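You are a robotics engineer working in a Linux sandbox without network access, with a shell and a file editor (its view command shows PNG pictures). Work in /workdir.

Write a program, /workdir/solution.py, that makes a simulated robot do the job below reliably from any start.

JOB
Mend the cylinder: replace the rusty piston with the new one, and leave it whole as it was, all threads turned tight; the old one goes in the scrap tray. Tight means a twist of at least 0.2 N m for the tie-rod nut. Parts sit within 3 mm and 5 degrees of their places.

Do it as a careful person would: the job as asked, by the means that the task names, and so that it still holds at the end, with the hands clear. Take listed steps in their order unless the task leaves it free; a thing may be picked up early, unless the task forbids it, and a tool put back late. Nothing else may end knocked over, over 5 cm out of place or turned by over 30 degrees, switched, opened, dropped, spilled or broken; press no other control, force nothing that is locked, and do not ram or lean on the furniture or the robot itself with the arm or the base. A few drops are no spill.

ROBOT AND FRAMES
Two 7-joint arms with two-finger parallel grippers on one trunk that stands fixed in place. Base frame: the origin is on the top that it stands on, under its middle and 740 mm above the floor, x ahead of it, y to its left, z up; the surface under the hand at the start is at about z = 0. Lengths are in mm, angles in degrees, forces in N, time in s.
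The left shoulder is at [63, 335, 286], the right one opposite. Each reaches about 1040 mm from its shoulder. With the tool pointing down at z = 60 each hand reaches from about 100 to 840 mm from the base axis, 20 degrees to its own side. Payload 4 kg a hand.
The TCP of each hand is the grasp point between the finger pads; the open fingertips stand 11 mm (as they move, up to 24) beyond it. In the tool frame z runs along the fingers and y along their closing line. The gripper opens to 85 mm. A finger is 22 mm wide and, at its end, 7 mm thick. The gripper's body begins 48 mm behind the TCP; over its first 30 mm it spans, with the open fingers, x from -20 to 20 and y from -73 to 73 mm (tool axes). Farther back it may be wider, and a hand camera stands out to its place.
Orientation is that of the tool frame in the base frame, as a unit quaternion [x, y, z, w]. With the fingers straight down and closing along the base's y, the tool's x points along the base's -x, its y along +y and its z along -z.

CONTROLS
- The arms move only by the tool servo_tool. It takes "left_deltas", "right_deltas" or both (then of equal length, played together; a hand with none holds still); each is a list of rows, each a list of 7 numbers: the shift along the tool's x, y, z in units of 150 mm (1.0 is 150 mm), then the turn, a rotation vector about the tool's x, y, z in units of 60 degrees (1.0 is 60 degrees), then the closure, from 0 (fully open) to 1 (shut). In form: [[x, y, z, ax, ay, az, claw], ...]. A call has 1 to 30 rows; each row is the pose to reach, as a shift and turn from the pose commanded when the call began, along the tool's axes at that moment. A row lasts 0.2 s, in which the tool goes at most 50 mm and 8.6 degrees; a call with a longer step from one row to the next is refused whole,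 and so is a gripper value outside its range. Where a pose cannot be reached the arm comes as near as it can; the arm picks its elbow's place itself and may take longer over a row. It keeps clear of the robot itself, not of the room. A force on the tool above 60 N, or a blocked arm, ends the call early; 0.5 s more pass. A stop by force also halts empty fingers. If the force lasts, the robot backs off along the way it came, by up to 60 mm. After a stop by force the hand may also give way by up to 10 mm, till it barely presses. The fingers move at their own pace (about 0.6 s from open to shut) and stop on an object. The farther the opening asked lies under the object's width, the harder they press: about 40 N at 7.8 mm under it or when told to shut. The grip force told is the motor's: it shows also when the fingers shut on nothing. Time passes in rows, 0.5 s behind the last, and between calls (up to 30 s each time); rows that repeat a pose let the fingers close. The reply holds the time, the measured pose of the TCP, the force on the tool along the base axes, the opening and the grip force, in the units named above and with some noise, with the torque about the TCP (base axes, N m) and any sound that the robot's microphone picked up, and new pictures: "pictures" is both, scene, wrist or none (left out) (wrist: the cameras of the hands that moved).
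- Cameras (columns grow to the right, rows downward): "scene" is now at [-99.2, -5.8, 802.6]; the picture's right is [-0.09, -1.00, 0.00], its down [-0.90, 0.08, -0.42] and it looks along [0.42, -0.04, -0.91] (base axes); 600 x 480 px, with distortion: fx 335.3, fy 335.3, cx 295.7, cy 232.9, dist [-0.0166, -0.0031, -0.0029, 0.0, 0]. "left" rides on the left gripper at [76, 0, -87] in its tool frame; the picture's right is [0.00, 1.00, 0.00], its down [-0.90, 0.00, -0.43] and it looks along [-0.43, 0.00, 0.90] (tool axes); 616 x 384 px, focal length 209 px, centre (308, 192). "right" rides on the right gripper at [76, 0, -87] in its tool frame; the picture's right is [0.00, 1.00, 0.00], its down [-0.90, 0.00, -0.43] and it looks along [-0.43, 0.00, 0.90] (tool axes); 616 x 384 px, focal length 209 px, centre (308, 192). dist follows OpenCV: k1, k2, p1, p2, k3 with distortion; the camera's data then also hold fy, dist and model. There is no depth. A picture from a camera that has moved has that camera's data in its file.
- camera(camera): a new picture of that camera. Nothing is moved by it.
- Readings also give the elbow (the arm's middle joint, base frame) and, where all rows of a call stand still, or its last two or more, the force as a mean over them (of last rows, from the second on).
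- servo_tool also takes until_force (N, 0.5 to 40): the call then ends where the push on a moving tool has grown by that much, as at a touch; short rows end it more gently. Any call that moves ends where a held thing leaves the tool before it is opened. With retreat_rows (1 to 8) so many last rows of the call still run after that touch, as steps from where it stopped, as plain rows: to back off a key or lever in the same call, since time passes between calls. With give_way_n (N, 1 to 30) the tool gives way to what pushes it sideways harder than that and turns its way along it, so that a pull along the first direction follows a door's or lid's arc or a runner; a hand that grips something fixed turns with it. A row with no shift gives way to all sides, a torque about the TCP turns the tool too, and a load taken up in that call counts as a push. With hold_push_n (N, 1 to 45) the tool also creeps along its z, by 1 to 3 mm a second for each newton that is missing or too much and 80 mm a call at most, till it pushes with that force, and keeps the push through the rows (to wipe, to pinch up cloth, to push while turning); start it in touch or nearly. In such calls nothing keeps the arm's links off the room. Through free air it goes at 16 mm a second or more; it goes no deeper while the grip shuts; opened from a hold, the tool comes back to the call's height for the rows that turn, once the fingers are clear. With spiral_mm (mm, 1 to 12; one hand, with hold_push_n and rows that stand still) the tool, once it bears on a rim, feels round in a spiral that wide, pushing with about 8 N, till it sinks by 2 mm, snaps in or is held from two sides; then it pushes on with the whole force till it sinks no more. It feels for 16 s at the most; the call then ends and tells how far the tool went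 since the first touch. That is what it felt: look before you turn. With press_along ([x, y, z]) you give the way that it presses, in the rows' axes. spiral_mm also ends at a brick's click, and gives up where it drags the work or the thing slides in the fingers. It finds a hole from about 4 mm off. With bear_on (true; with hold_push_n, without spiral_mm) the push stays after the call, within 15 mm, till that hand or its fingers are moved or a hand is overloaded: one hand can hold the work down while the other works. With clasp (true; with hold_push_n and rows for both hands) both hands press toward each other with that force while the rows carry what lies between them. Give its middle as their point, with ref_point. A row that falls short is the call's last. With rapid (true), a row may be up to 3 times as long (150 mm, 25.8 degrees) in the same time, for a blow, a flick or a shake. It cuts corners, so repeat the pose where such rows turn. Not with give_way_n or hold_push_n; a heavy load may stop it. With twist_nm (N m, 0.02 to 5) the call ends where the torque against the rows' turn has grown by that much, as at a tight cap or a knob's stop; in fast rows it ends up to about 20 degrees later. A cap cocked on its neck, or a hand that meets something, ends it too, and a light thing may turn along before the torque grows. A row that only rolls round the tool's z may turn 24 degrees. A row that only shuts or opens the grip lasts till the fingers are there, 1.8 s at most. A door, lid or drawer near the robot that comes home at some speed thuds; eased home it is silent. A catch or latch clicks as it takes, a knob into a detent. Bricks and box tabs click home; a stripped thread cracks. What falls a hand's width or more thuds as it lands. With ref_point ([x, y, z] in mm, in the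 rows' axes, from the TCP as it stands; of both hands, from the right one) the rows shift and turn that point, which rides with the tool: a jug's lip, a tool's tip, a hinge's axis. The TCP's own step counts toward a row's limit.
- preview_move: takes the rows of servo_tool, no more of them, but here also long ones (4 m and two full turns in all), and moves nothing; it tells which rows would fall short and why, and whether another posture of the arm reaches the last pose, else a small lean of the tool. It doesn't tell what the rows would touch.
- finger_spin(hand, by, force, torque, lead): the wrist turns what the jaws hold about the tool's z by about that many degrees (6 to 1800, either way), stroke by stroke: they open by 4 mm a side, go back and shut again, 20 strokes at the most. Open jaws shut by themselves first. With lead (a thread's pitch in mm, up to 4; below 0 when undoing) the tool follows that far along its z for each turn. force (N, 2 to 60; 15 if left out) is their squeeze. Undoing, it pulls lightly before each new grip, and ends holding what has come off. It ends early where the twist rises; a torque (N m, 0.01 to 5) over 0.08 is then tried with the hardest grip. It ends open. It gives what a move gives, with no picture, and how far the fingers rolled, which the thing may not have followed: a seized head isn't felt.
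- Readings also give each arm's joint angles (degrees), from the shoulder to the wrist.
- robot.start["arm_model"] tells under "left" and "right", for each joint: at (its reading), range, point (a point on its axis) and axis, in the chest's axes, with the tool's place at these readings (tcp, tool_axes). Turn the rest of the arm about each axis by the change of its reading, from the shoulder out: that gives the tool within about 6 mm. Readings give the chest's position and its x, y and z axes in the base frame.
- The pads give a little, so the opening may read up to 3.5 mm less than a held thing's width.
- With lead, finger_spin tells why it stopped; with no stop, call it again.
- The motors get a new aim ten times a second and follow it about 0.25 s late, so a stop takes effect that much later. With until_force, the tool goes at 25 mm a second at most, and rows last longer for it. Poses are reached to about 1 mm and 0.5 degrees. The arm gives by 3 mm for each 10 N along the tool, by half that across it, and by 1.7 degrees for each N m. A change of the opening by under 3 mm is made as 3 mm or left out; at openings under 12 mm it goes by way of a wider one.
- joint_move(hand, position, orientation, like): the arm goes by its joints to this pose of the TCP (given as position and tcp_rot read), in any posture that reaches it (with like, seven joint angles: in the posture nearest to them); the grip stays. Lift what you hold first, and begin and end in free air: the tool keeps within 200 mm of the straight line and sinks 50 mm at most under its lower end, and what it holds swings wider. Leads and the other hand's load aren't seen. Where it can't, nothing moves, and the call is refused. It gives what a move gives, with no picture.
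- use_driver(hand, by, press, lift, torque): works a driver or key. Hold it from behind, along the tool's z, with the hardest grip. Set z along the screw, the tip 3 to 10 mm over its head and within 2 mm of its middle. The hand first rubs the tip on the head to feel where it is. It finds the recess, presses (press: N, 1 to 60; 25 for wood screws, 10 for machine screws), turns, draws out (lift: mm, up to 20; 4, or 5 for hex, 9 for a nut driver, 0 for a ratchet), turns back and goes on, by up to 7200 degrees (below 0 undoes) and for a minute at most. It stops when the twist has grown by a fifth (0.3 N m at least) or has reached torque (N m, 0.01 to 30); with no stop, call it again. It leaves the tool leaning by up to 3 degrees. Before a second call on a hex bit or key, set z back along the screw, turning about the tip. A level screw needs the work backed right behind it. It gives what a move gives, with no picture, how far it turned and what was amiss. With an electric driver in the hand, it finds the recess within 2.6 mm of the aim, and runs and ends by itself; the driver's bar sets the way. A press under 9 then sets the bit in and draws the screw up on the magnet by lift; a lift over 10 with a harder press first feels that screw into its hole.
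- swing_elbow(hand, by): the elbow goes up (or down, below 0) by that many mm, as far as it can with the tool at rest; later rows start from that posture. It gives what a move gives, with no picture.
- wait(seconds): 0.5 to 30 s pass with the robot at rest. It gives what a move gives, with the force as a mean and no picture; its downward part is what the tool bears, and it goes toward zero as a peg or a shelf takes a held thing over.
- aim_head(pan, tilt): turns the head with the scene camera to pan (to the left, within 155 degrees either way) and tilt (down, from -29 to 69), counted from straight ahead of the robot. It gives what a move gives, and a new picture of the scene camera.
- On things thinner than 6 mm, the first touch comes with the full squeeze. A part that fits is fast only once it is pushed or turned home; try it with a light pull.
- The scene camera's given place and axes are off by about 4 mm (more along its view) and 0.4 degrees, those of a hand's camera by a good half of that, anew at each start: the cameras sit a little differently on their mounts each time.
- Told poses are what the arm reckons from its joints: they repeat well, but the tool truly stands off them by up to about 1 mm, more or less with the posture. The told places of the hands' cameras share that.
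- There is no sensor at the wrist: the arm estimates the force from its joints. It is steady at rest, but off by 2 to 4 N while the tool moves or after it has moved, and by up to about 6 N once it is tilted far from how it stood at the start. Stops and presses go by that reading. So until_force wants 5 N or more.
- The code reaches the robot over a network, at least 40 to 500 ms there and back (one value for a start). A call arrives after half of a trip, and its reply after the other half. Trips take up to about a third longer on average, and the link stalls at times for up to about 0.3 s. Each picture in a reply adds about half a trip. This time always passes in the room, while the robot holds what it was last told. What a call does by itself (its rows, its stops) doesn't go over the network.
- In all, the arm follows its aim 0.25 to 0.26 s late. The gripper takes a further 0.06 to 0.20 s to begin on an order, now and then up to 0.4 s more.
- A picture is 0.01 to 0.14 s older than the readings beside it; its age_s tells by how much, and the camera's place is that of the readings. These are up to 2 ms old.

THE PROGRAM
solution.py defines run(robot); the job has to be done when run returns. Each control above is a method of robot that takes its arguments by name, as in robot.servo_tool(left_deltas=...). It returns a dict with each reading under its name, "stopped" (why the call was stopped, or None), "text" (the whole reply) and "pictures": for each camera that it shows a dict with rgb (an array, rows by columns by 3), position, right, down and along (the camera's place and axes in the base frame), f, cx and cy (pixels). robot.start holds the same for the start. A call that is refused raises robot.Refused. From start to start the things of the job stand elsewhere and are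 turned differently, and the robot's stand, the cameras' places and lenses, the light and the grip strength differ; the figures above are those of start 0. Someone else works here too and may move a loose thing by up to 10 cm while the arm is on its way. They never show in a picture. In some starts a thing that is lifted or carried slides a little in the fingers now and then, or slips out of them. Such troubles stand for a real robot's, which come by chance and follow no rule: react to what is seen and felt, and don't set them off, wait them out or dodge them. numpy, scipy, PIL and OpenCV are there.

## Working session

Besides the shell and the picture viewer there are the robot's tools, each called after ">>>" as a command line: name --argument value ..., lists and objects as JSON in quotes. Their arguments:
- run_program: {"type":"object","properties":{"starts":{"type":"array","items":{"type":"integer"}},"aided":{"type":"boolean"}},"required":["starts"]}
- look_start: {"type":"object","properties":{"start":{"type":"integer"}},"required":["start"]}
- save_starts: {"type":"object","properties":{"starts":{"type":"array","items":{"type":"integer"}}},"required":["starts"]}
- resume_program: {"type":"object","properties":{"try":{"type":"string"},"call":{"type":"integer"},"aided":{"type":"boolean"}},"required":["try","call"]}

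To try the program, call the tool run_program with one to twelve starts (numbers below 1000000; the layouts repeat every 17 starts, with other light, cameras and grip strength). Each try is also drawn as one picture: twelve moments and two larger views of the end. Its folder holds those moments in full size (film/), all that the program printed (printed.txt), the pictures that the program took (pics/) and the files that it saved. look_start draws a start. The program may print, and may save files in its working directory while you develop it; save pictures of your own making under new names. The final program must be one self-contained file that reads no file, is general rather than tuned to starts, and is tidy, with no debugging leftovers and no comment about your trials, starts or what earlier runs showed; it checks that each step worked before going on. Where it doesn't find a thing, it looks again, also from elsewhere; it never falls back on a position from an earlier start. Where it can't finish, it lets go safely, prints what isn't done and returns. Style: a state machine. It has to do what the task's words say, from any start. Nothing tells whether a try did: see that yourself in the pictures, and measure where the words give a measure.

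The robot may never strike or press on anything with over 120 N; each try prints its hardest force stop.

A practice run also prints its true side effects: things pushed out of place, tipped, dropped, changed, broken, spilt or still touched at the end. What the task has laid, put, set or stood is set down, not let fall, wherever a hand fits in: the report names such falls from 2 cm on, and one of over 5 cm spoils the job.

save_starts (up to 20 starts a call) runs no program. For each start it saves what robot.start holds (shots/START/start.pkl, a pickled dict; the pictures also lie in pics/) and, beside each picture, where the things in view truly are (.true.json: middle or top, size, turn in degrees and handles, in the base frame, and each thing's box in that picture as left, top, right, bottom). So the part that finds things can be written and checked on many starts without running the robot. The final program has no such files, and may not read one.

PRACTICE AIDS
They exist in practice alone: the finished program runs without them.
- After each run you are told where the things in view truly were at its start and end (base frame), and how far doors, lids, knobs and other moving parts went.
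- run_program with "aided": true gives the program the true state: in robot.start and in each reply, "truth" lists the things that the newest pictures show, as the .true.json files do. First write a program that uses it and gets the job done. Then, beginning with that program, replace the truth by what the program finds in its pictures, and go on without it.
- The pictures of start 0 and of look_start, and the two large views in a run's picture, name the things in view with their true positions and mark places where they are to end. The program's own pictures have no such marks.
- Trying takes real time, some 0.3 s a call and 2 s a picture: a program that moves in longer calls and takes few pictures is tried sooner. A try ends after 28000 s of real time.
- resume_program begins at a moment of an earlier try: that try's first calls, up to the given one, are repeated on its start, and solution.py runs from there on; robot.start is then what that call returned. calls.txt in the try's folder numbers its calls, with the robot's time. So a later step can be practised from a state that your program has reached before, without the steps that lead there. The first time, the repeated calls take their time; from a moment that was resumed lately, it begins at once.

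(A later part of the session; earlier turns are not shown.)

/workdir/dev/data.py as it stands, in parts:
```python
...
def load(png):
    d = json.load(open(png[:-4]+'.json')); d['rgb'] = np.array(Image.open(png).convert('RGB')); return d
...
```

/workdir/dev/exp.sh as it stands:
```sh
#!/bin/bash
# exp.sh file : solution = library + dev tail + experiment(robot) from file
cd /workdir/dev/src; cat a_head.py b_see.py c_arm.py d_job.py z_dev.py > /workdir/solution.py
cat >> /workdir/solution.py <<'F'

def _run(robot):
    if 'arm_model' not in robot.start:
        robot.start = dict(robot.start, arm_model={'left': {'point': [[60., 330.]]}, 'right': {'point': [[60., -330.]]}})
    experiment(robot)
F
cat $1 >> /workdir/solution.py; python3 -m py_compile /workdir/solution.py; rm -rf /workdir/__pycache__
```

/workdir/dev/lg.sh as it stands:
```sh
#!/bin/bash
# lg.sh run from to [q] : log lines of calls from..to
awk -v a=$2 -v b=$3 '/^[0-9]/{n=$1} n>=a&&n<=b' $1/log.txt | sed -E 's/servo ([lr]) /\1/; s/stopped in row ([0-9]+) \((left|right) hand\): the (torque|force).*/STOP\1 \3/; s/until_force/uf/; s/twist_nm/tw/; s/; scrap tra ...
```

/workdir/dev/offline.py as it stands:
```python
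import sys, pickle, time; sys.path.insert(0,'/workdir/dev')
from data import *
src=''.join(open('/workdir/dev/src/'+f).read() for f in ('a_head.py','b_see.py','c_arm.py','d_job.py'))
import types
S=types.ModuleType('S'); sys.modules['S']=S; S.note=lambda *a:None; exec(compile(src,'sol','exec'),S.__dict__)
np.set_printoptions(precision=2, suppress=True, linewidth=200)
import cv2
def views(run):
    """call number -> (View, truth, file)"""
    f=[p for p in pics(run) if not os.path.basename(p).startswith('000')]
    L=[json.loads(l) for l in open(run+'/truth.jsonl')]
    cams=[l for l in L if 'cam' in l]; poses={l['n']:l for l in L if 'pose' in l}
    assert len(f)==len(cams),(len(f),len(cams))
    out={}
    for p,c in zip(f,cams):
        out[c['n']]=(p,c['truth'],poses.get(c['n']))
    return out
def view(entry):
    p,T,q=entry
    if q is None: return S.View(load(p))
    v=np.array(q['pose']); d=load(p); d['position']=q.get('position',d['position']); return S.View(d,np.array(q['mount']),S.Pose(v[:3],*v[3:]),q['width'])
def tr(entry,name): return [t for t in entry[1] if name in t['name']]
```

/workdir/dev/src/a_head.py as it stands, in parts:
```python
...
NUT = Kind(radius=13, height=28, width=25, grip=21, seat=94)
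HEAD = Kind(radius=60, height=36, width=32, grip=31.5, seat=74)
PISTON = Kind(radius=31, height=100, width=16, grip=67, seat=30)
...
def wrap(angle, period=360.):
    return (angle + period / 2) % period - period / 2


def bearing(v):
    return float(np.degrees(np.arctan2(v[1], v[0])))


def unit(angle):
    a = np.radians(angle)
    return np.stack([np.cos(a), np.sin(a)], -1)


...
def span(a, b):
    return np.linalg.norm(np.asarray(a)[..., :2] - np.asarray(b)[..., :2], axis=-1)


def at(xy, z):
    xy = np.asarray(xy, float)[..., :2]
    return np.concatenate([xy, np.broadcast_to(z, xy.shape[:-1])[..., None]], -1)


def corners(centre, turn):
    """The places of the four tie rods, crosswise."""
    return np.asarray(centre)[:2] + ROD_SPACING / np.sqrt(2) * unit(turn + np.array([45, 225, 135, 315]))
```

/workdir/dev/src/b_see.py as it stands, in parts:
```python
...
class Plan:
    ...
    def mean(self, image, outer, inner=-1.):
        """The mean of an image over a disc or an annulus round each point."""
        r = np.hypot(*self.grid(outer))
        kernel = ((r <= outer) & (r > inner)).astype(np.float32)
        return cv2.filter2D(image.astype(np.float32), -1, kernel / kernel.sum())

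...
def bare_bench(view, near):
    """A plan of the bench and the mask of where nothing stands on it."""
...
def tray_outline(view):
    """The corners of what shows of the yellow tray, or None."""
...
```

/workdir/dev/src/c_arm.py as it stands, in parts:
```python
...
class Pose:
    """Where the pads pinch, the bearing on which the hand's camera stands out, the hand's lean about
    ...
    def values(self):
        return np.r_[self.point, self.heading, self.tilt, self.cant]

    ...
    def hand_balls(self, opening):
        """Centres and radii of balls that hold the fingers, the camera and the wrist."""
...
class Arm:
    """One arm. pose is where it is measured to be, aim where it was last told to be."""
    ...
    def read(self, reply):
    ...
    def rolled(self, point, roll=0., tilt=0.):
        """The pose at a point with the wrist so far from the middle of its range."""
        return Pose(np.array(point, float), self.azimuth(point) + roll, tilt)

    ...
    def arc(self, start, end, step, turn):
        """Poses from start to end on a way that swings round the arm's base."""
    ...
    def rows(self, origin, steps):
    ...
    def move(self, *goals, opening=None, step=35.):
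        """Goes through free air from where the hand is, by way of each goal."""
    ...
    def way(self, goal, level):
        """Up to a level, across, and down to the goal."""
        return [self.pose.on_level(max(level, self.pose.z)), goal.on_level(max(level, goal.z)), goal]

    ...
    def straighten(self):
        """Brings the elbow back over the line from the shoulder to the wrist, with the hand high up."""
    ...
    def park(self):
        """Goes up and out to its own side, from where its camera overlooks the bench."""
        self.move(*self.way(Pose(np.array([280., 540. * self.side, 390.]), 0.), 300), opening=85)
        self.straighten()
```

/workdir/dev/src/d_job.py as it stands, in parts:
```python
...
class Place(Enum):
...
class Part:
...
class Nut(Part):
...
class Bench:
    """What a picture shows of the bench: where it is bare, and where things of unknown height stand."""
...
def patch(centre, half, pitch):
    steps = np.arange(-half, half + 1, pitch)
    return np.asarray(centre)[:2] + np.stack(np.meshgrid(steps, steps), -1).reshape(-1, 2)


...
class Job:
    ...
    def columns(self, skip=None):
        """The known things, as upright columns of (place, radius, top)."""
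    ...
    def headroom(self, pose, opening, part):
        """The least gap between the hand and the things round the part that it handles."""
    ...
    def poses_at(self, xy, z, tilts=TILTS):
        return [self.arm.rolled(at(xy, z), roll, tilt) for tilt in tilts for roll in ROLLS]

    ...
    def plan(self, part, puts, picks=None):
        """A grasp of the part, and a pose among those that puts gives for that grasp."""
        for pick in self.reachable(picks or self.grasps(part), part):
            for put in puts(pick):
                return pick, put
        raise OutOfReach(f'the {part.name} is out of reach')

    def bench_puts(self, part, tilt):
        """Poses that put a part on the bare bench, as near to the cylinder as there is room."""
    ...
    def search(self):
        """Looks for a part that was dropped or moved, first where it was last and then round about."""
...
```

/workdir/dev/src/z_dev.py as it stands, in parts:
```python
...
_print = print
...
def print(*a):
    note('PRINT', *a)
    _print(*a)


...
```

```bash
cd /workdir; for s in 76 79 70; do echo == $s; grep -n -B4 "falls short" runs/019_start$s/log.txt | grep -v "^[0-9]*-  T" | head -$([ $s = 70 ] && echo 24 || echo 12) | sed -E 's/^[0-9]+[-:]//; s/servo ([lr]) /\1/; s/\.0\b//g; s/ F [^M]*Mz [^ ]*//' | cut -c1-330; done
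```

```text
== 76
199 t545.6 luntil_force=7 n=6 o=15 p 287 -191.4 131.4 h43.1 t0 c-0.3 w 25.2 44 q 89 48 46 74 -35 70 -85  
200 t546.6 luntil_force=20 n=2 o=15 p 286.8 -191.4 137.2 h43.1 t0 c-0.3 w 25.2 44.1 q 89 48 46 74 -34 71 -85  
201 t547.7 l n=2 o=15 p 286.5 -191.3 169.6 h43.1 t0 c-0.3 w 25.2 43.8 q 89 46 47 71 -33 75 -86  
202 t549.7 l n=9 o=15 p 101.5 -210.9 168.7 h4.1 t-0.2 c0.5 w 25.2 43.4 q 106 41 38 77 -26 70 -70  left hand out of reach, approached as far as the arm can: row 7 (row 7: the arm would meet the other arm; short by 29 mm and 6 degrees)
# PRINT REMOVE_NUT: the arm falls short
== 79
259 t700.2 luntil_force=9 n=12 o=36 p 96.4 -222.8 66.5 h34 t-0.2 c0.4 w 35.9 0.1 q 105 49 35 81 -31 59 -96  
260 t701.9 l n=2 o=6 p 96.4 -223 67 h34 t-0.2 c0.3 w 16 40.4 q 105 49 35 81 -31 59 -96  
261 t703.5 luntil_force=20 n=3 o=6 p 96.6 -222.2 81.8 h34 t-0.2 c0.3 w 16 41 q 105 48 36 81 -30 60 -97  
262 t705.4 l n=7 o=6 p 96.8 -222.5 146.6 h34 t-0.2 c0.3 w 16 40.8 q 105 43 37 76 -27 68 -100  left hand out of reach, approached as far as the arm can: row 4 (row 4: the arm would meet the other arm; short by 12 mm and 0 degrees)
# PRINT FIT_PISTON: the arm falls short
# STATE FIT_PISTON
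263 t706.6 l n=4 o=6 p 96.8 -222.5 146.1 h34 t-0.2 c0.3 w 16 41.3 q 105 43 37 76 -27 68 -100  left hand out of reach, approached as far as the arm can: row 1 (row 1: the arm would meet the other arm; short by 17 mm and 0 degrees)
# PRINT FIT_PISTON: the arm falls short
# STATE FIT_PISTON
264 t707.7 l n=4 o=6 p 96.8 -222.5 146.2 h34 t-0.2 c0.3 w 16 40.9 q 105 43 37 76 -27 68 -100  left hand out of reach, approached as far as the arm can: row 1 (row 1: the arm would meet the other arm; short by 17 mm and 0 degrees)
# PRINT FIT_PISTON: the arm falls short
# STATE FIT_PISTON
== 70
274 t562.3 runtil_force=7 n=6 o=15 p 116.6 242.4 130.1 h-0.9 t-11.9 c0 w 24.8 36.2 q 76 45 -2 69 -11 67 -74  
275 t563.4 runtil_force=20 n=2 o=15 p 116.5 243.2 137.1 h-0.9 t-11.9 c0 w 24.8 36.3 q 76 45 -2 69 -10 68 -74  
276 t564.5 r n=2 o=15 p 116.5 242.3 168.7 h-0.9 t-11.9 c0 w 24.8 36 q 76 43 -2 66 -10 72 -75  
277 t565.5 r n=13 o=15 p 113.3 238.4 169.1 h2.2 t-11.9 c-0 w 24.8 36 q 76 43 -2 66 -10 72 -73  right hand out of reach, approached as far as the arm can: row 1 (row 1: the arm would meet the other arm; short by 7 mm and 4 degrees)
# PRINT REMOVE_NUT: the arm falls short
--
378 t779.4 r n=2 o=6 p 170.7 392.9 66.8 h121.1 t12.5 c0.3 w 15.6 37.5 q 68 67 -29 41 20 66 35  
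379 t780.7 runtil_force=20 n=3 o=6 p 171.5 393.6 81.9 h121.1 t12.5 c0.3 w 15.6 37.4 q 69 66 -29 40 20 68 35  
380 t782.9 r n=7 o=6 p 171 392.3 214 h121.1 t12.4 c0.3 w 15.6 37.3 q 72 63 -29 20 18 88 37  
381 t784 r n=6 o=6 p 170 378.7 215.5 h117.9 t12.4 c0.4 w 15.6 38.2 q 70 58 -29 31 17 83 32  right hand out of reach, approached as far as the arm can: row 1 (row 1: the arm would meet the other arm; short by 16 mm and 4 degrees)
# PRINT FIT_PISTON: the arm falls short
--
537 t1063.7 runtil_force=7 n=7 o=15 p 114.1 179.8 123.1 h-166.4 t-0.1 c0 w 24.4 37 q 57 46 -47 86 36 63 80 stopped in row 7 (right hand): the force 
538 t1068 r n=18 o=15 p 115.6 179.4 121.9 h-26.5 t-0.2 c-0.1 w 24.4 37.4 q 88 37 9 87 -6 56 -104  
539 t1069.8 runtil_force=7 n=6 o=15 p 115.6 179.4 121.9 h-26.1 t-0.2 c-0.2 w 24.4 37.1 q 88 37 8 87 -6 56 -104 stopped in row 5 (right hand): the force 
540 t1073.1 r n=20 o=34 p 115.2 181.9 121.5 h98.1 t-0.2 c-0.2 w 34.5 0.2 q 69 39 -23 86 17 58 0  right hand out of reach, approached as far as the arm can: row 12 (row 12: the arm would meet the other arm; short by 0 mm and 5 degrees)
# PRINT FIT_NUT: the arm falls short
# STATE FIT_NUT
541 t1074.3 r n=2 o=44 p 115 181.8 121.4 h98 t-0.2 c-0.2 w 43.7 0 q 69 39 -23 86 17 58 0  
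542 t1075.2 r n=3 o=44 p 115 181.8 121.4 h98 t-0.2 c-0.2 w 43.7 0 q 69 39 -23 86 17 58 0  right hand out of reach, approached as far as the arm can: row 1 (row 1: the arm would meet the other arm; short by 16 mm and 0 degrees)
# PRINT FIT_NUT: the arm falls short
# STATE FIT_NUT
543 t1076.5 r n=2 o=53 p 115 181.8 121.4 h98 t-0.2 c-0.2 w 52.4 0.1 q 69 39 -23 86 17 58 0  
544 t1077.4 r n=3 o=53 p 115 181.8 121.4 h98 t-0.2 c-0.2 w 52.4 0.1 q 69 39 -23 86 17 58 0  right hand out of reach, approached as far as the arm can: row 1 (row 1: the arm would meet the other arm; short by 16 mm and 0 degrees)
```

```bash
cd /workdir; python3 - <<'E'
exec(open('/workdir/dev/offline.py').read())
ims=[]
for s,c in ((74,(204,39)),(80,(254,-11))):
    V=views(f'runs/019_start{s}')
    k=[k for k in sorted(V) if 'scene' in V[k][0]][-1]
    v=view(V[k]); plan,bare=S.bare_bench(v,np.array(c))
    im=plan.rgb.clip(0,255).astype(np.uint8).copy(); im=(im*1.6).clip(0,255).astype(np.uint8); im[bare,2]=200
    ims.append(np.hstack([cv2.resize(v.picture['rgb'],(506,405)), im[::-1,::-1]]))
    print(s,k,im.shape)
cv2.imwrite('/tmp/m.png',np.vstack(ims)[...,::-1])
E
```

```text
74 80 (405, 405, 3)
80 5 (405, 405, 3)
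```

View /tmp/m.png

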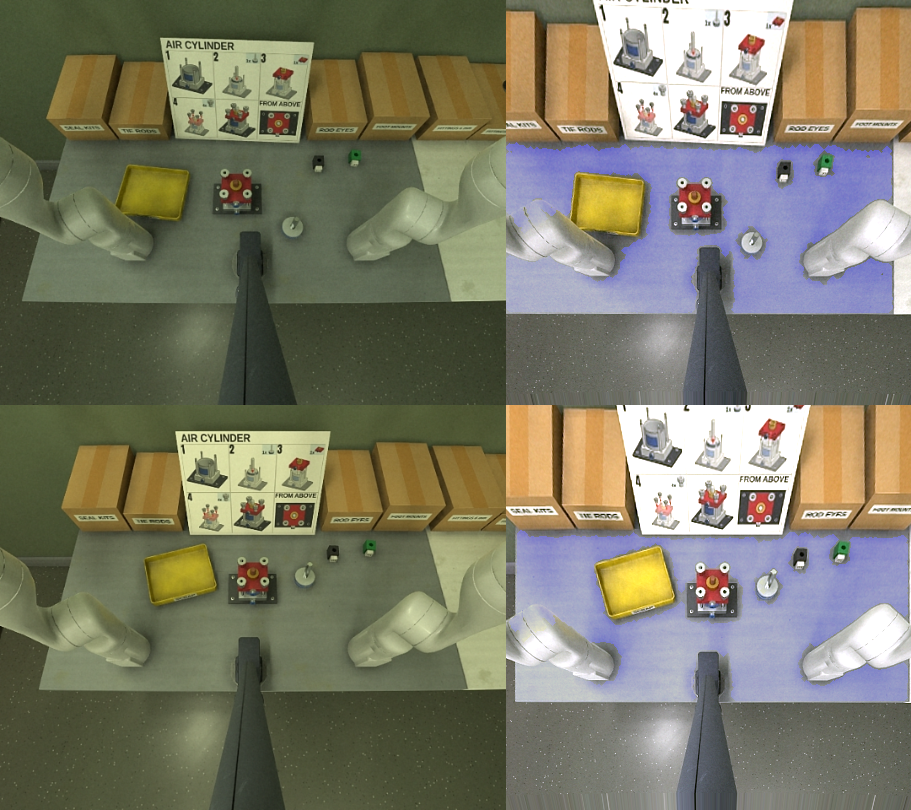

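```bash
cd /workdir; dev/lg.sh runs/019_start79 248 259 q | grep -v "^  T" | sed -E 's/ F [^M]*Mz [^ ]*//' | cut -c1-200; echo; grep -c preview runs/019_start80/log.txt; grep SHORT runs/019_start80/log.txt | sed -E 's/^[0-9]+ //; s/[0-9]+/N/g' | sort | uniq -c | sort -rn | head -5;  grep -h SHORT runs/019_start*/log.txt | grep -oE "\(?row [0-9]+: [a-z' ]+|: the [a-z' ]+" | sed -E 's/[0-9]+/N/g' | sort | uniq -c | sort -rn | head; dev/lg.sh runs/019_start80 1 4 q | cut -c1-200; python3 - <<'E'
import pickle,numpy as np
d=pickle.load(open('/workdir/shots/100/start.pkl','rb'))
np.set_printoptions(precision=3,suppress=True,linewidth=200)
for k,v in d['arm_model']['left'].items(): print(k,np.array(v).tolist())
E
```

```text
248 preview l  n=7 o=36 SHORT left hand would fall short: row 6, 7 (row 6: the arm would meet the other arm; short by 6 mm and 1 degrees; no clear posture reaches the last pose
249 preview l  n=7 o=36 SHORT left hand would fall short: row 6, 7 (row 6: the arm would meet the other arm; short by 18 mm and 1 degrees; no clear posture reaches the last pos
250 preview l  n=7 o=36 ok
251 preview l  n=5 o=36 ok
252 t690.8 l n=24 o=36 p 97.2 -217.7 190.5 h34 t-0.2 c0.2 w 35.9 0.1 q 109 41 44 74 -29 75 -98  
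253 cam left
254 t692.8 l n=2 o=36 p 95.9 -222.6 128.7 h34 t0.3 c0.2 w 35.9 0 q 108 46 41 78 -30 67 -97  
255 cam left
256 t694.6 l n=1 o=36 p 95.7 -223 126.7 h34.1 t0 c-0.4 w 35.9 0 q 108 45 41 78 -31 66 -97  
257 t695.7 l n=1 o=36 p 95.9 -223 123.9 h33.5 t-0.5 c-0.1 w 35.9 0.1 q 107 45 40 79 -31 66 -96  
258 t696.8 l n=1 o=36 p 96.3 -223 125.1 h34 t-0.2 c0.3 w 35.9 0.1 q 107 46 41 78 -31 67 -97  
259 t700.2 luf=9 n=12 o=36 p 96.4 -222.8 66.5 h34 t-0.2 c0.4 w 35.9 0.1 q 105 49 35 81 -31 59 -96  

136
     40 preview l  n=N o=N SHORT left hand would fall short: row N, N, N, N, N (row N: the arm would meet the other arm; short by N.N mm and N.N degrees; another posture of the arm 
     30 preview l  n=N o=N SHORT left hand would fall short: row N, N, N, N (row N: the arm would meet the other arm; short by N.N mm and N.N degrees; another posture of the arm rea
     30 preview l  n=N o=N SHORT left hand would fall short: row N, N, N (row N: the arm would meet the other arm; short by N.N mm and N.N degrees; another posture of the arm reaches
     20 preview l  n=N o=N SHORT left hand would fall short: row N, N, N (row N: the arm would meet the other arm; short by N.N mm and N.N degrees; another posture of the arm reache
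      1 preview l  n=N o=N SHORT left hand would fall short: row N, N, N, N (row N: the arm would meet the other arm; short by N.N mm and N.N degrees; another posture of the arm reac
    222 (row N: the arm would meet the other arm
     14 (row N: the arm would meet the robot's body
      1 (row N: joint 
1 t5.8 l n=26 o=85 p 280.5 539.9 390.4 h-0.2 t0.1 c-0.2 F 1.3 -2.1 -0.3 Mz 0.07 w 85.3 0.1 q -31 -1 12 90 0 91 43  
2 t7.4 joint l  p 280.6 540 390.3 h-0.2 t0.1 c-0.1 F 1.2 -2.1 -0.2 Mz 0.07 w 85.3 0.1 q -31 -1 12 90 0 91 43  
3 t13.5 r n=27 o=85 p 279 -539.5 390.3 h0.1 t0.1 c0.1 F -0.8 0.4 0.9 Mz 0.1 w 85.3 0 q -43 -1 1 90 0 91 44  
4 t14.4 joint r  p 279.1 -539.5 390.3 h0.1 t0.1 c0.1 F -0.7 0.5 0.9 Mz 0.1 w 85.3 0 q -43 -1 1 90 0 91 44  
at [-53.02, 29.63, -97.04, 99.78, 29.5, 84.9, 132.03]
range [[-175.0, 175.0], [-126.0, 126.0], [-175.0, 175.0], [2.0, 145.0], [-175.0, 175.0], [-117.0, 117.0], [-175.0, 175.0]]
point [[60.0, 330.0, -128.3], [55.7, 333.2, 0.0], [113.2, 420.2, 182.9], [171.8, 499.3, 368.9], [307.0, 341.3, 353.7], [377.6, 262.9, 344.4], [377.6, 262.6, 176.9]]
axis [[0.0, 0.0, -1.0], [-0.7988, 0.6016, 0.0], [0.2974, 0.395, 0.8692], [0.6168, 0.6154, -0.4907], [0.6676, -0.7393, -0.088], [0.7422, 0.6702, -0.0002], [0.0004, -0.0007, -1.0]]
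slides [False, False, False, False, False, False, False]
tcp [377.6, 262.5, 34.9]
tool_axes [[-1.0, -0.0009, -0.0004], [-0.0009, 1.0, -0.0007], [0.0004, -0.0007, -1.0]]
```

```bash
cd /workdir; cat > /tmp/e1.py <<'E'

def experiment(robot):
    import re
    arms = [Arm(robot, name) for name in ('left', 'right')]
    for arm in sorted(arms, key=lambda a: -a.side * a.pose.point[1]):
        arm.park()
    out = open('bound.jsonl', 'w')
    rng = np.random.default_rng(1)
    for arm, other in (arms, arms[::-1]):
        arm.move(*arm.way(arm.rolled([280, 0, 250]), 300), opening=45)
        arm.straighten()
        for k in range(260):
            mast = k % 3 == 0
            target = np.array([0., 0.]) if mast else other.base
            ang = rng.uniform(-60, 110) * arm.side if mast else rng.uniform(0, 95) * arm.side
            z = rng.choice([21, 67, 115, 140, 170, 215]); roll = rng.uniform(-150, 150); tilt = rng.choice([0, 0, 0, -12, 12, -22, 22])
            opening = rng.choice([16, 34, 45, 52])
            ds = np.r_[260, np.arange(220, 40, -10)]
            a = arm.rolled(at(target + ds[0] * unit(ang), z), roll, tilt)
            poses = arm.arc(arm.pose, a, 160, 40); n0 = len(poses)
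            poses += [Pose(at(target + d * unit(ang), z), a.heading, tilt) for d in ds[1:]]
            try:
                t = robot.r.preview_move(**{arm.name + '_deltas': arm.rows(arm.pose, [(p, opening) for p in poses])})['text']
            except robot.Refused as e:
                continue
            _print(_json.dumps(dict(arm=arm.name, mast=bool(mast), opening=int(opening), n0=n0, poses=[p.values.tolist() for p in poses], text=t[:400])), file=out)
        arm.park()
E
dev/exp.sh /tmp/e1.py
```

```text
(no output)
```

>>> run_program --starts '[0]'

```text
start 0: the program ran to its end; ended at 236 s after 532 calls; force stops 0; side effects: none; picture: runs/021_start0/film.png
truly, at the start (base frame, mm): new piston middle [184.0, -280.0, 50.0], turned 142.0 degrees; cylinder head middle [247.0, -111.0, 92.0], turned -90.0 degrees; tie-rod nut middle [223.0, -80.0, 108.0], turned -90.0 degrees; tie-rod nut middle [223.0, -142.0, 108.0], turned -90.0 degrees; tie-rod nut middle [285.0, -80.0, 108.0], turned -90.0 degrees; tie-rod nut middle [285.0, -142.0, 108.0], turned -90.0 degrees; rusty piston middle [254.0, -111.0, 80.0], turned -90.0 degrees; scrap tray top [224.0, 152.0, 4.0], turned -62.0 degrees; cylinder leaflet middle [582.0, -111.0, 133.0], turned -93.0 degrees; black solenoid middle [369.0, -371.0, 16.0], turned -93.0 degrees; stock carton middle [599.0, 206.0, 45.0], turned -91.0 degrees; green solenoid middle [389.0, -491.0, 16.0], turned -99.0 degrees; stock carton middle [599.0, -428.0, 50.0], turned -89.0 degrees; stock carton middle [599.0, -608.0, 65.0], turned -90.0 degrees
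truly, at the end (base frame, mm): new piston middle [184.0, -280.0, 50.0], turned 142.0 degrees; cylinder head middle [247.0, -111.0, 92.0], turned -90.0 degrees; tie-rod nut middle [223.0, -80.0, 108.0], turned -90.0 degrees; tie-rod nut middle [223.0, -142.0, 108.0], turned -90.0 degrees; tie-rod nut middle [285.0, -80.0, 108.0], turned -90.0 degrees; tie-rod nut middle [285.0, -142.0, 108.0], turned -90.0 degrees; rusty piston middle [254.0, -111.0, 80.0], turned -90.0 degrees; scrap tray top [224.0, 152.0, 4.0], turned -62.0 degrees; green solenoid middle [389.0, -491.0, 16.0], turned -99.0 degrees; black solenoid middle [369.0, -371.0, 16.0], turned -93.0 degrees
```

```bash
cd /workdir; python3 - <<'E'
exec(open('/workdir/dev/offline.py').read())
import re,collections
L=[json.loads(l) for l in open('runs/021_start0/bound.jsonl')]
print(collections.Counter((l['mast'],(re.search(r'row \d+: ([a-z\' ]+)',l['text']) or [0,'ok'])[1]) for l in L))
print([l['text'] for l in L[:3]])
D=[]
for l in L:
    m=re.search(r'\(row (\d+): ([a-z\' ]+); short by ([\d.]+) mm',l['text'])
    if not m: continue
    r=int(m[1])-1
    if r<l['n0']: continue
    v=np.array(l['poses'][r]); p=S.Pose(v[:3],*v[3:]); 
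    base=np.array([60,-330. if l['arm']=='left' else 330]); t=np.zeros(2) if l['mast'] else base
    u=(v[:2]-t)/np.linalg.norm(v[:2]-t); p=S.Pose(S.at(v[:2]+u*float(m[3]),v[2]),*v[3:])
    c,rad=p.hand_balls(l['opening']); g=S.span(c,t)-rad
    D.append((l['mast'],m[2][-9:],l['arm'][0],int(v[2]),int(p.tilt),int(S.wrap(p.heading-S.bearing(-u))),int(S.wrap(S.bearing(u))),int(S.span(p.point,t)),int(g.min()),int(g.argmin()),int(c[g.argmin(),2]),float(m[3])))
for mast in (0,1):
    d=[x for x in D if x[0]==mast]
    for why in set(x[1] for x in d):
        g=np.array([x[8] for x in d if x[1]==why]); print(mast,why,len(g),np.percentile(g,[0,5,25,50,75,95,100]))
d=sorted([x for x in D if not x[0] and 'other' in x[1]],key=lambda x:-x[8])
for x in d[:14]+d[-6:]: print(x)
d=sorted([x for x in D if x[0] and 'body' in x[1]],key=lambda x:-x[8])
for x in d[:25:2]+d[-6:]: print(x)
pickle.dump(D,open('/tmp/D.pkl','wb'))
E
```

```text
Counter({(False, 'the arm would meet the other arm'): 232, (False, "the arm would meet the robot's body"): 104, (True, "the arm would meet the robot's body"): 83, (True, 'ok'): 48, (True, 'joint '): 42, (False, 'joint '): 8, (False, 'the arm is stretched'): 2, (True, 'the arm would meet the other arm'): 1})
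['every row is in reach', 'left hand would fall short: row 13, 14, 15, 16, 17, 18, 19, 20 (row 13: the arm would meet the other arm; short by 10.0 mm and 0.0 degrees; no clear posture reaches the last pose from here)', 'left hand would fall short: row 15, 16, 17, 18, 19, 20, 21, 22 (row 15: the arm would meet the other arm; short by 13.0 mm and 0.0 degrees; no clear posture reaches the last pose from here)']
0 other arm 232 [30. 39. 51. 58. 63. 71. 78.]
0 ot's body 97 [41.  44.  50.  54.  57.  64.2 71. ]
1 ot's body 61 [-31. -21. -11.   1.  21.  37.  40.]
(False, 'other arm', 'l', 140, 0, -52, 16, 139, 78, 0, 248, 9.0)
(False, 'other arm', 'l', 115, 0, 52, 82, 139, 78, 0, 223, 9.0)
(False, 'other arm', 'l', 215, -12, 164, 77, 98, 77, 12, 310, 9.0)
(False, 'other arm', 'r', 170, 0, -163, -57, 125, 77, 2, 373, 5.0)
(False, 'other arm', 'r', 170, -12, -170, -20, 94, 76, 8, 265, 5.0)
(False, 'other arm', 'l', 140, 0, -46, 64, 143, 75, 0, 248, 4.0)
(False, 'other arm', 'r', 215, 0, -179, -52, 120, 72, 2, 418, 10.0)
(False, 'other arm', 'r', 140, 0, -52, -31, 133, 72, 8, 238, 13.0)
(False, 'other arm', 'l', 140, -12, -26, 58, 179, 71, 0, 229, 10.0)
(False, 'other arm', 'l', 215, 22, 91, 26, 134, 71, 12, 305, 4.0)
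(False, 'other arm', 'l', 140, 0, -41, 40, 147, 71, 0, 248, 7.0)
(False, 'other arm', 'l', 140, -12, -27, 37, 179, 71, 0, 229, 9.0)
(False, 'other arm', 'r', 140, 0, -153, -59, 119, 71, 8, 238, 10.0)
(False, 'other arm', 'r', 215, 22, -89, -46, 133, 71, 8, 305, 13.0)
(False, 'other arm', 'r', 215, -22, 2, -66, 203, 34, 4, 514, 13.0)
(False, 'other arm', 'r', 215, 22, 4, -56, 96, 34, 0, 343, 6.0)
(False, 'other arm', 'l', 215, 12, 143, 69, 126, 33, 4, 530, 6.0)
(False, 'other arm', 'l', 115, 12, 168, 55, 144, 31, 4, 430, 4.0)
(False, 'other arm', 'l', 115, -22, -9, 65, 196, 31, 4, 414, 6.0)
(False, 'other arm', 'l', 140, 22, 170, 23, 195, 30, 4, 439, 5.0)
(True, "ot's body", 'l', 21, 22, 57, -11, 83, 40, 0, 149, 4.0)
(True, "ot's body", 'r', 67, -22, -136, 5, 60, 39, 5, 67, 11.0)
(True, "ot's body", 'r', 170, 22, -81, -90, 84, 34, 8, 260, 4.0)
(True, "ot's body", 'r', 67, -22, -117, 34, 66, 32, 5, 67, 6.0)
(True, "ot's body", 'l', 21, 0, 81, -41, 97, 29, 12, 118, 7.0)
(True, "ot's body", 'r', 21, 12, -108, -9, 102, 29, 8, 116, 12.0)
(True, "ot's body", 'r', 21, 0, 126, 52, 85, 25, 12, 118, 5.0)
(True, "ot's body", 'l', 67, -12, -118, 2, 66, 21, 8, 162, 6.0)
(True, "ot's body", 'r', 67, -12, -113, 39, 69, 20, 8, 162, 9.0)
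(True, "ot's body", 'l', 21, 22, -145, -25, 107, 13, 3, 264, 7.0)
(True, "ot's body", 'l', 115, 0, 38, -23, 61, 10, 12, 213, 11.0)
(True, "ot's body", 'r', 115, 0, -46, 35, 64, 9, 8, 213, 4.0)
(True, "ot's body", 'l', 67, 0, 105, 11, 74, 7, 12, 165, 4.0)
(True, "ot's body", 'r', 170, 12, 134, 49, 54, -18, 12, 265, 4.0)
(True, "ot's body", 'r', 67, 12, 150, 1, 60, -18, 3, 324, 11.0)
(True, "ot's body", 'l', 140, -12, 9, 32, 90, -21, 4, 455, 10.0)
(True, "ot's body", 'l', 115, -22, -6, 62, 141, -23, 4, 414, 11.0)
(True, "ot's body", 'r', 140, -12, -1, -62, 104, -24, 0, 229, 4.0)
(True, "ot's body", 'r', 170, -22, -7, -22, 107, -31, 3, 413, 8.0)
```

```bash
cd /workdir; cat > /tmp/fit.py <<'E'
exec(open('/workdir/dev/offline.py').read())
import re
from scipy.optimize import least_squares
L=[json.loads(l) for l in open('runs/021_start0/bound.jsonl')]
P=[]
for l in L:
    m=re.search(r'\(row (\d+): ([a-z\' ]+); short by ([\d.]+) mm',l['text'])
    if not m or 'meet' not in m[2]: continue
    r=int(m[1])-1
    if r<l['n0']: continue
    v=np.array(l['poses'][r]); base=np.array([60,-330. if l['arm']=='left' else 330]); t=np.zeros(2) if l['mast'] else base
    u=(v[:2]-t)/np.linalg.norm(v[:2]-t); p=S.Pose(S.at(v[:2]+u*(float(m[3])-2),v[2]),*v[3:])
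    P.append((l['mast'],p,l['opening'],t,u,l['arm'],'other' in m[2]))
Q=[x for x in P if not x[0]]
def gaps(p,o,t,prof):
    c,r=p.hand_balls(o); return S.span(c,t)-r-prof(c[:,2])
for name,prof,x0 in [('const',lambda x:(lambda z:x[0]+0*z),[55]),('prof',lambda x:(lambda z:np.interp(z,[0,100,160,220,280,340,400,500],x)),[55]*8)]:
    f=least_squares(lambda x:[gaps(p,o,t,prof(x)).min() for _,p,o,t,*_ in Q],x0,diff_step=.02); print(name,f.x,np.percentile(f.fun,[0,2,10,50,90,98,100]))
A=np.array([q[1].axes for q in Q]); T=np.array([q[1].tcp for q in Q]); B=np.array([q[3] for q in Q]); O=np.array([q[2] for q in Q])
def model(x):
    cx,cz,cr, r1,r2,r3,r4, sy,sz,sr, fy,fr=x[:12]
    b=np.array([(cx,0,cz,cr),(0,0,-130,r1),(0,0,-160,(r1+r2)/2),(0,0,-190,r2),(0,0,-220,(r2+r3)/2),(0,0,-250,r3),(0,0,-280,(r3+r4)/2),(0,0,-310,r4),(0,sy,sz,sr),(0,-sy,sz,sr),(0,fy,-45,fr),(0,-fy,-45,fr)])
    c=T[:,None]+np.einsum('nij,kj->nki',A,b[:,:3])
    return (S.span(c,B[:,None])-b[:,3]-np.interp(c[...,2],[0,100,160,220,280,340,400,500],x[12:])).min(1)
x0=np.array([76,-95,32,45,48,48,48,30,-85,38,45,20]+[55]*8,float)
f=least_squares(lambda x:np.r_[model(x),(x-x0)*.15],x0,diff_step=.01); print(f.x,np.percentile(model(f.x),[0,2,10,50,90,98,100]))
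e=model(f.x); d=np.array([abs(S.bearing(q[4])) for q in Q]); arm=np.array([q[5] for q in Q]); oth=np.array([q[6] for q in Q])
for a in ('left','right'): print(a,[round(e[(arm==a)&(d>=k)&(d<k+16)&oth].mean(),1) for k in range(0,90,16)])
M=[x for x in P if x[0] and not x[6]]
def mm(x): return [ (lambda c,r:(S.span(c,np.array([x[0]+x[1]*0,0]))-r-np.interp(c[:,2],[0,80,160,240,400],x[2:])).min())(*p.hand_balls(o)) for _,p,o,*_ in M]
f=least_squares(mm,[0,0,30,30,30,30,30],diff_step=.02,x_scale=10); print('mast',f.x,np.percentile(f.fun,[0,2,10,50,90,98,100]))
def mm2(x): return [ (lambda c,r:(S.span(c,np.array([x[0],0]))-r-np.interp(c[:,2],[0,80,160,240,400],x[1:])).min())(*p.hand_balls(o)) for _,p,o,*_ in M]
for cx in (-20,-40,-60,-80):
    f=least_squares(lambda x:mm2(np.r_[cx,x]),[60,60,60,60,60],diff_step=.02); print('mast',cx,f.x,np.percentile(f.fun,[0,2,10,50,90,98,100]))
E
python3 /tmp/fit.py
```

```text
const [54.27] [-25.88 -19.98 -12.     0.06  11.42  16.13  22.22]
prof [57.71 54.45 52.44 54.69 62.53 48.55 31.37 44.21] [-15.4  -13.07 -10.59   0.14  10.76  16.14  25.79]
[  51.26 -120.51   46.28   48.25   41.61   46.54   48.39    0.    -92.27   56.47   51.19   21.83   37.33   51.87   52.18   55.61   61.81   52.     30.18   38.83] [-17.27  -9.1   -5.28   0.11   5.35   8.12  11.77]
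left [np.float64(-0.6), np.float64(-0.5), np.float64(1.2), np.float64(2.1), np.float64(0.5), np.float64(-1.2)]
right [np.float64(0.2), np.float64(-1.7), np.float64(0.2), np.float64(1.2), np.float64(0.0), np.float64(1.3)]
mast [ -29.4  4464.97   84.83   62.37   14.37    9.23  -11.49] [-14.84 -13.28  -9.76   0.34   8.61  12.66  13.88]
mast -20 [ 31.13  59.62   3.43   3.89 -15.29] [-11.93 -11.65  -9.66  -0.03   8.81  14.27  21.62]
mast -40 [94.96 72.13 24.24 16.6  -6.99] [-16.4  -14.93 -10.16   0.83   8.91  13.04  15.66]
mast -60 [114.35  90.82  43.51  32.76  -1.22] [-18.23 -17.32 -10.32   0.74   9.47  13.08  14.29]
mast -80 [134.83 108.73  67.41  48.59  11.61] [-21.19 -18.27 -12.1    1.19  12.53  14.33  14.99]
```

```bash
cd /workdir; cat > dev/mock.py <<'E'
exec(open('/workdir/dev/offline.py').read())
class Mock:
    class Refused(Exception): pass
    def __init__(s): s.start=pickle.load(open('/workdir/shots/100/start.pkl','rb')); s.n=0
    def preview_move(s,**k): s.n+=1; return dict(text='ok')
def mockjob(run,main=None):
    V=views(run); k=[k for k in sorted(V) if 'scene' in V[k][0]][0]
    T=V[k][1]; j=S.Job(Mock()); j.scene=view(V[k])
    g=lambda n:[np.array(t.get('centre',t.get('top')),float) for t in T if n in t['name']]
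    j.centre=np.mean(g('nut'),0)[:2]; j.turn=0.; j.port=180.
    j.tray=S.tray_outline(j.scene)
    j.nuts=[S.Nut('nut',S.NUT,S.Place.CYLINDER,xy,S.NUT.seat,rod=xy) for xy in S.corners(j.centre,0)]
    j.head=S.Part('head',S.HEAD,S.Place.CYLINDER,j.centre,S.HEAD.seat,180. if j.centre[0]>180 else 0.)
    j.port=j.head.port
    j.old=S.Part('rusty piston',S.PISTON,S.Place.CYLINDER,j.centre,S.PISTON.seat)
    j.new=S.Part('new piston',S.PISTON,S.Place.BENCH,g('new')[0][:2],0.) if g('new') else None
    return j
E
python3 - <<'E'
exec(open('/workdir/dev/mock.py').read())
j=mockjob('runs/019_start80'); j.arm=j.main=j.arms[0]; j.bench=S.Bench(j.scene,j.centre,j.columns())
j.head.spot=j.plan(j.head,lambda p:j.bench_puts(j.head,p.tilt))[1].point[:2]; print(j.head.spot)
xy=S.patch((230,0),420,12); n=int(np.sqrt(len(xy)))
h=np.array([max(j.headroom(p,45,j.nuts[0]) for p in j.poses_at(q,21,[0])[:5]) for q in xy]).reshape(n,n).T
room=j.bench.room(xy).reshape(n,n).T
for r in range(n-14,10,-2): print('%4d'%(230-420+12*r),''.join('#' if room[r,c]<=0 else '.' if h[r,c]>15 and room[r,c]>23 else '+' if room[r,c]>23 else '-' for c in range(n-1,-1,-1)))
for nut in j.nuts:
    p=next(j.bench_puts(nut,0),None); print(p); nut.place,nut.xy,nut.foot=S.Place.BENCH,p.point[:2],0
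E
```

```text
[ 122. -143.]
 494 #######################################################################
 470 #######################################################################
 446 #-#####-########--#####################################------####--####
 422 +++----------------------------------------------------+-----------####
 398 ++++++++++-----###########--+++++++++++++++++++++++++++--####-++--#####
 374 ++++++---#################--+++-----+-----++++++++++++--#####-++--#####
 350 .....--####################--+--####-####--+++++--------####--+++------
 326 .....--####################-----#########---+----###----------+++++++++
 302 ......-#####################--#############----#--####--+++++++++++++++
 278 .......--###################-###############---##-###---++++.......++..
 254 .......--###################################----#####--++...........+++
 230 +++.....--#################---##############--+------+++...........++++
 206 +++++..---############-----+--##############--+++++++++.........+++++++
 182 ---++++++---###-------+++++++-------#--------+++++++++.......+++++++---
 158 ###---+++++----++++++++++.+++++++++++++++++++++++++++++++++++++++---###
 134 #####--------+++++++......+++++++++++++++++++++++++++++++++------######
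 110 ############---++.........+++++-----------++++++++++++++++--###########
  86 ##############--+..........++++-#######-#--++++++++++++++--############
  62 ##############-+++........+++++-#########--+++++++++++++--#############
  38 #############--++........+++++--#########--++++++++++++++-#############
  14 ----########--+++++......+++++--#########--+++++....+++++--########----
 -10 ++++---------+++++++++++++++++-###########--++++++++++++++----------+++
 -34 --------------------------------#########------------------------------
 -58 #######################################################################
Pose(point=array([ 206., -239.,   21.]), heading=-115.6089152006363, tilt=0, cant=0.0)
Pose(point=array([  14., -179.,   21.]), heading=-15.163979426360669, tilt=0, cant=0.0)
Pose(point=array([338., 397.,  21.]), heading=53.55028582913595, tilt=0, cant=0.0)
Pose(point=array([ 266., -287.,   21.]), heading=-151.53719712992222, tilt=0, cant=0.0)
```

```bash
cd /workdir; n=$(grep -B1 "slipped" runs/019_start71/log.txt | head -1 | cut -d' ' -f1); W=330 dev/lg.sh runs/019_start71 $((n-4)) $((n+6)) | sed -E 's/ Mz [^ ]*//'; n=$(grep -B1 "slipped" runs/019_start76/log.txt | head -1 | cut -d' ' -f1); W=260 dev/lg.sh runs/019_start76 $((n-4)) $((n+6))| sed -E 's/ Mz [^ ]*//'; grep -h "left the tool" runs/019_start7[16]/calls.txt | head -3
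```

```text
63 t155.3 r n=18 o=15 p 285.4 70.4 122.5 h170.7 t0.2 c0.2 F -5.7 -1.1 2.7 w 25 47.2  
64 t157 ruf=7 n=6 o=15 p 286.3 70 131.6 h170.2 t-0 c0.1 F -0.8 0.3 1.2 w 25 46.4  
65 t158 ruf=20 n=2 o=15 p 285.8 70.2 137.2 h170.2 t-0 c0.1 F -0.4 1.3 0.7 w 25 46.9  
66 t159 r n=2 o=15 p 285.9 70.5 169.6 h170.2 t-0 c0.1 F -1.5 0.3 1.2 w 25 45.9  
67 t161.7 r n=15 o=15 p 316.6 136.8 168.5 h89 t-0.3 c-0 F -0.7 -2 1.2 w 14.4 0 stopped in row 12 (right hand): the held heard: thud
# PRINT REMOVE_NUT: the part has slipped out of the fingers
# STATE REMOVE_NUT
68 t162.8 r n=2 o=23 p 316.5 137 168.4 h89.1 t-0.3 c-0 F -0.9 -1.6 2.1 w 23.8 0  
69 t163.6 r n=1 o=23 p 316.3 136.9 169.6 h89.1 t-0.3 c-0 F -1.4 -1.2 2 w 23.8 0  
# STATE SEARCH
70 preview r  n=3 o=50 ok
71 t165.4 r n=6 o=50 p 316.5 136.6 219.9 h61.1 t0.1 c0.1 F -3.1 -1.2 0.1 w 50.3 0  
72 cam right
  T new 384,25,50 y-171; head 247,39,92 y-90; nut 223,70,108 y-90; nut 223,8,108 y-90; nut 351,112,12 y-72 t90; nut 285,8,108 y-90; rusty 254,39,80 y-90 t0
73 preview r  n=3 o=50 ok
278 t660.3 l n=1 o=52 p 362 -3.3 60.8 h-47.6 t0 c-0.1 F 1.1 0.3 2.2 w 52.1 0.2  
279 t662.2 luf=9 n=6 o=52 p 361.7 -3.3 31.5 h-47.6 t0 c-0.1 F 1.5 -0.6 1.7 w 52.1 0.1  
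280 t663.6 l n=2 o=22 p 361.6 -3.4 31.6 h-47.6 t0 c-0.1 F 0.9 -1.5 1.7 w 31.9 48.4  
281 t664.9 luf=20 n=3 o=22 p 361.3 -4 48.6 h-47.6 t0.1 c-0.2 F 0.9 0.3 -0.2 w 31.9 0  
282 t665.5 l n=7 o=22 p 361.6 -4.1 51.9 h-47.6 t0 c-0.1 F 0.6 -0.5 -1.1 w 22.1 0 stopped in row 1 (left hand): the held t 
# PRINT FIT_HEAD: the part has slipped out of the fingers
# STATE FIT_HEAD
283 t666.8 l n=2 o=31 p 361.4 -4 51.4 h-47.6 t0 c-0.1 F 0.7 -0.2 -1.3 w 31.3 0  
284 t668.6 l n=6 o=31 p 361.1 -4 170.2 h-47.8 t0.2 c-0.1 F -1 -1.3 -0.6 w 31.3 0.1  
# STATE SEARCH
285 preview l  n=3 o=50 ok
286 t670.2 l n=4 o=50 p 361.7 -4.2 219.6 h-47.6 t0 c-0.1 F 0.9 0 -0.2 w 50 0.1  
287 cam left
  T new 254,-161,80 y93; head 357,-9,18 y-48; nut 351,114,14 y-130; nut 50,-125,14 y-172; nut 110,-161,14 y135; nut 317,185,14 y-122; rusty 178,52,54 y-89 t0
# STATE FIT_HEAD
288 preview l  n=3 o=52 ok
```

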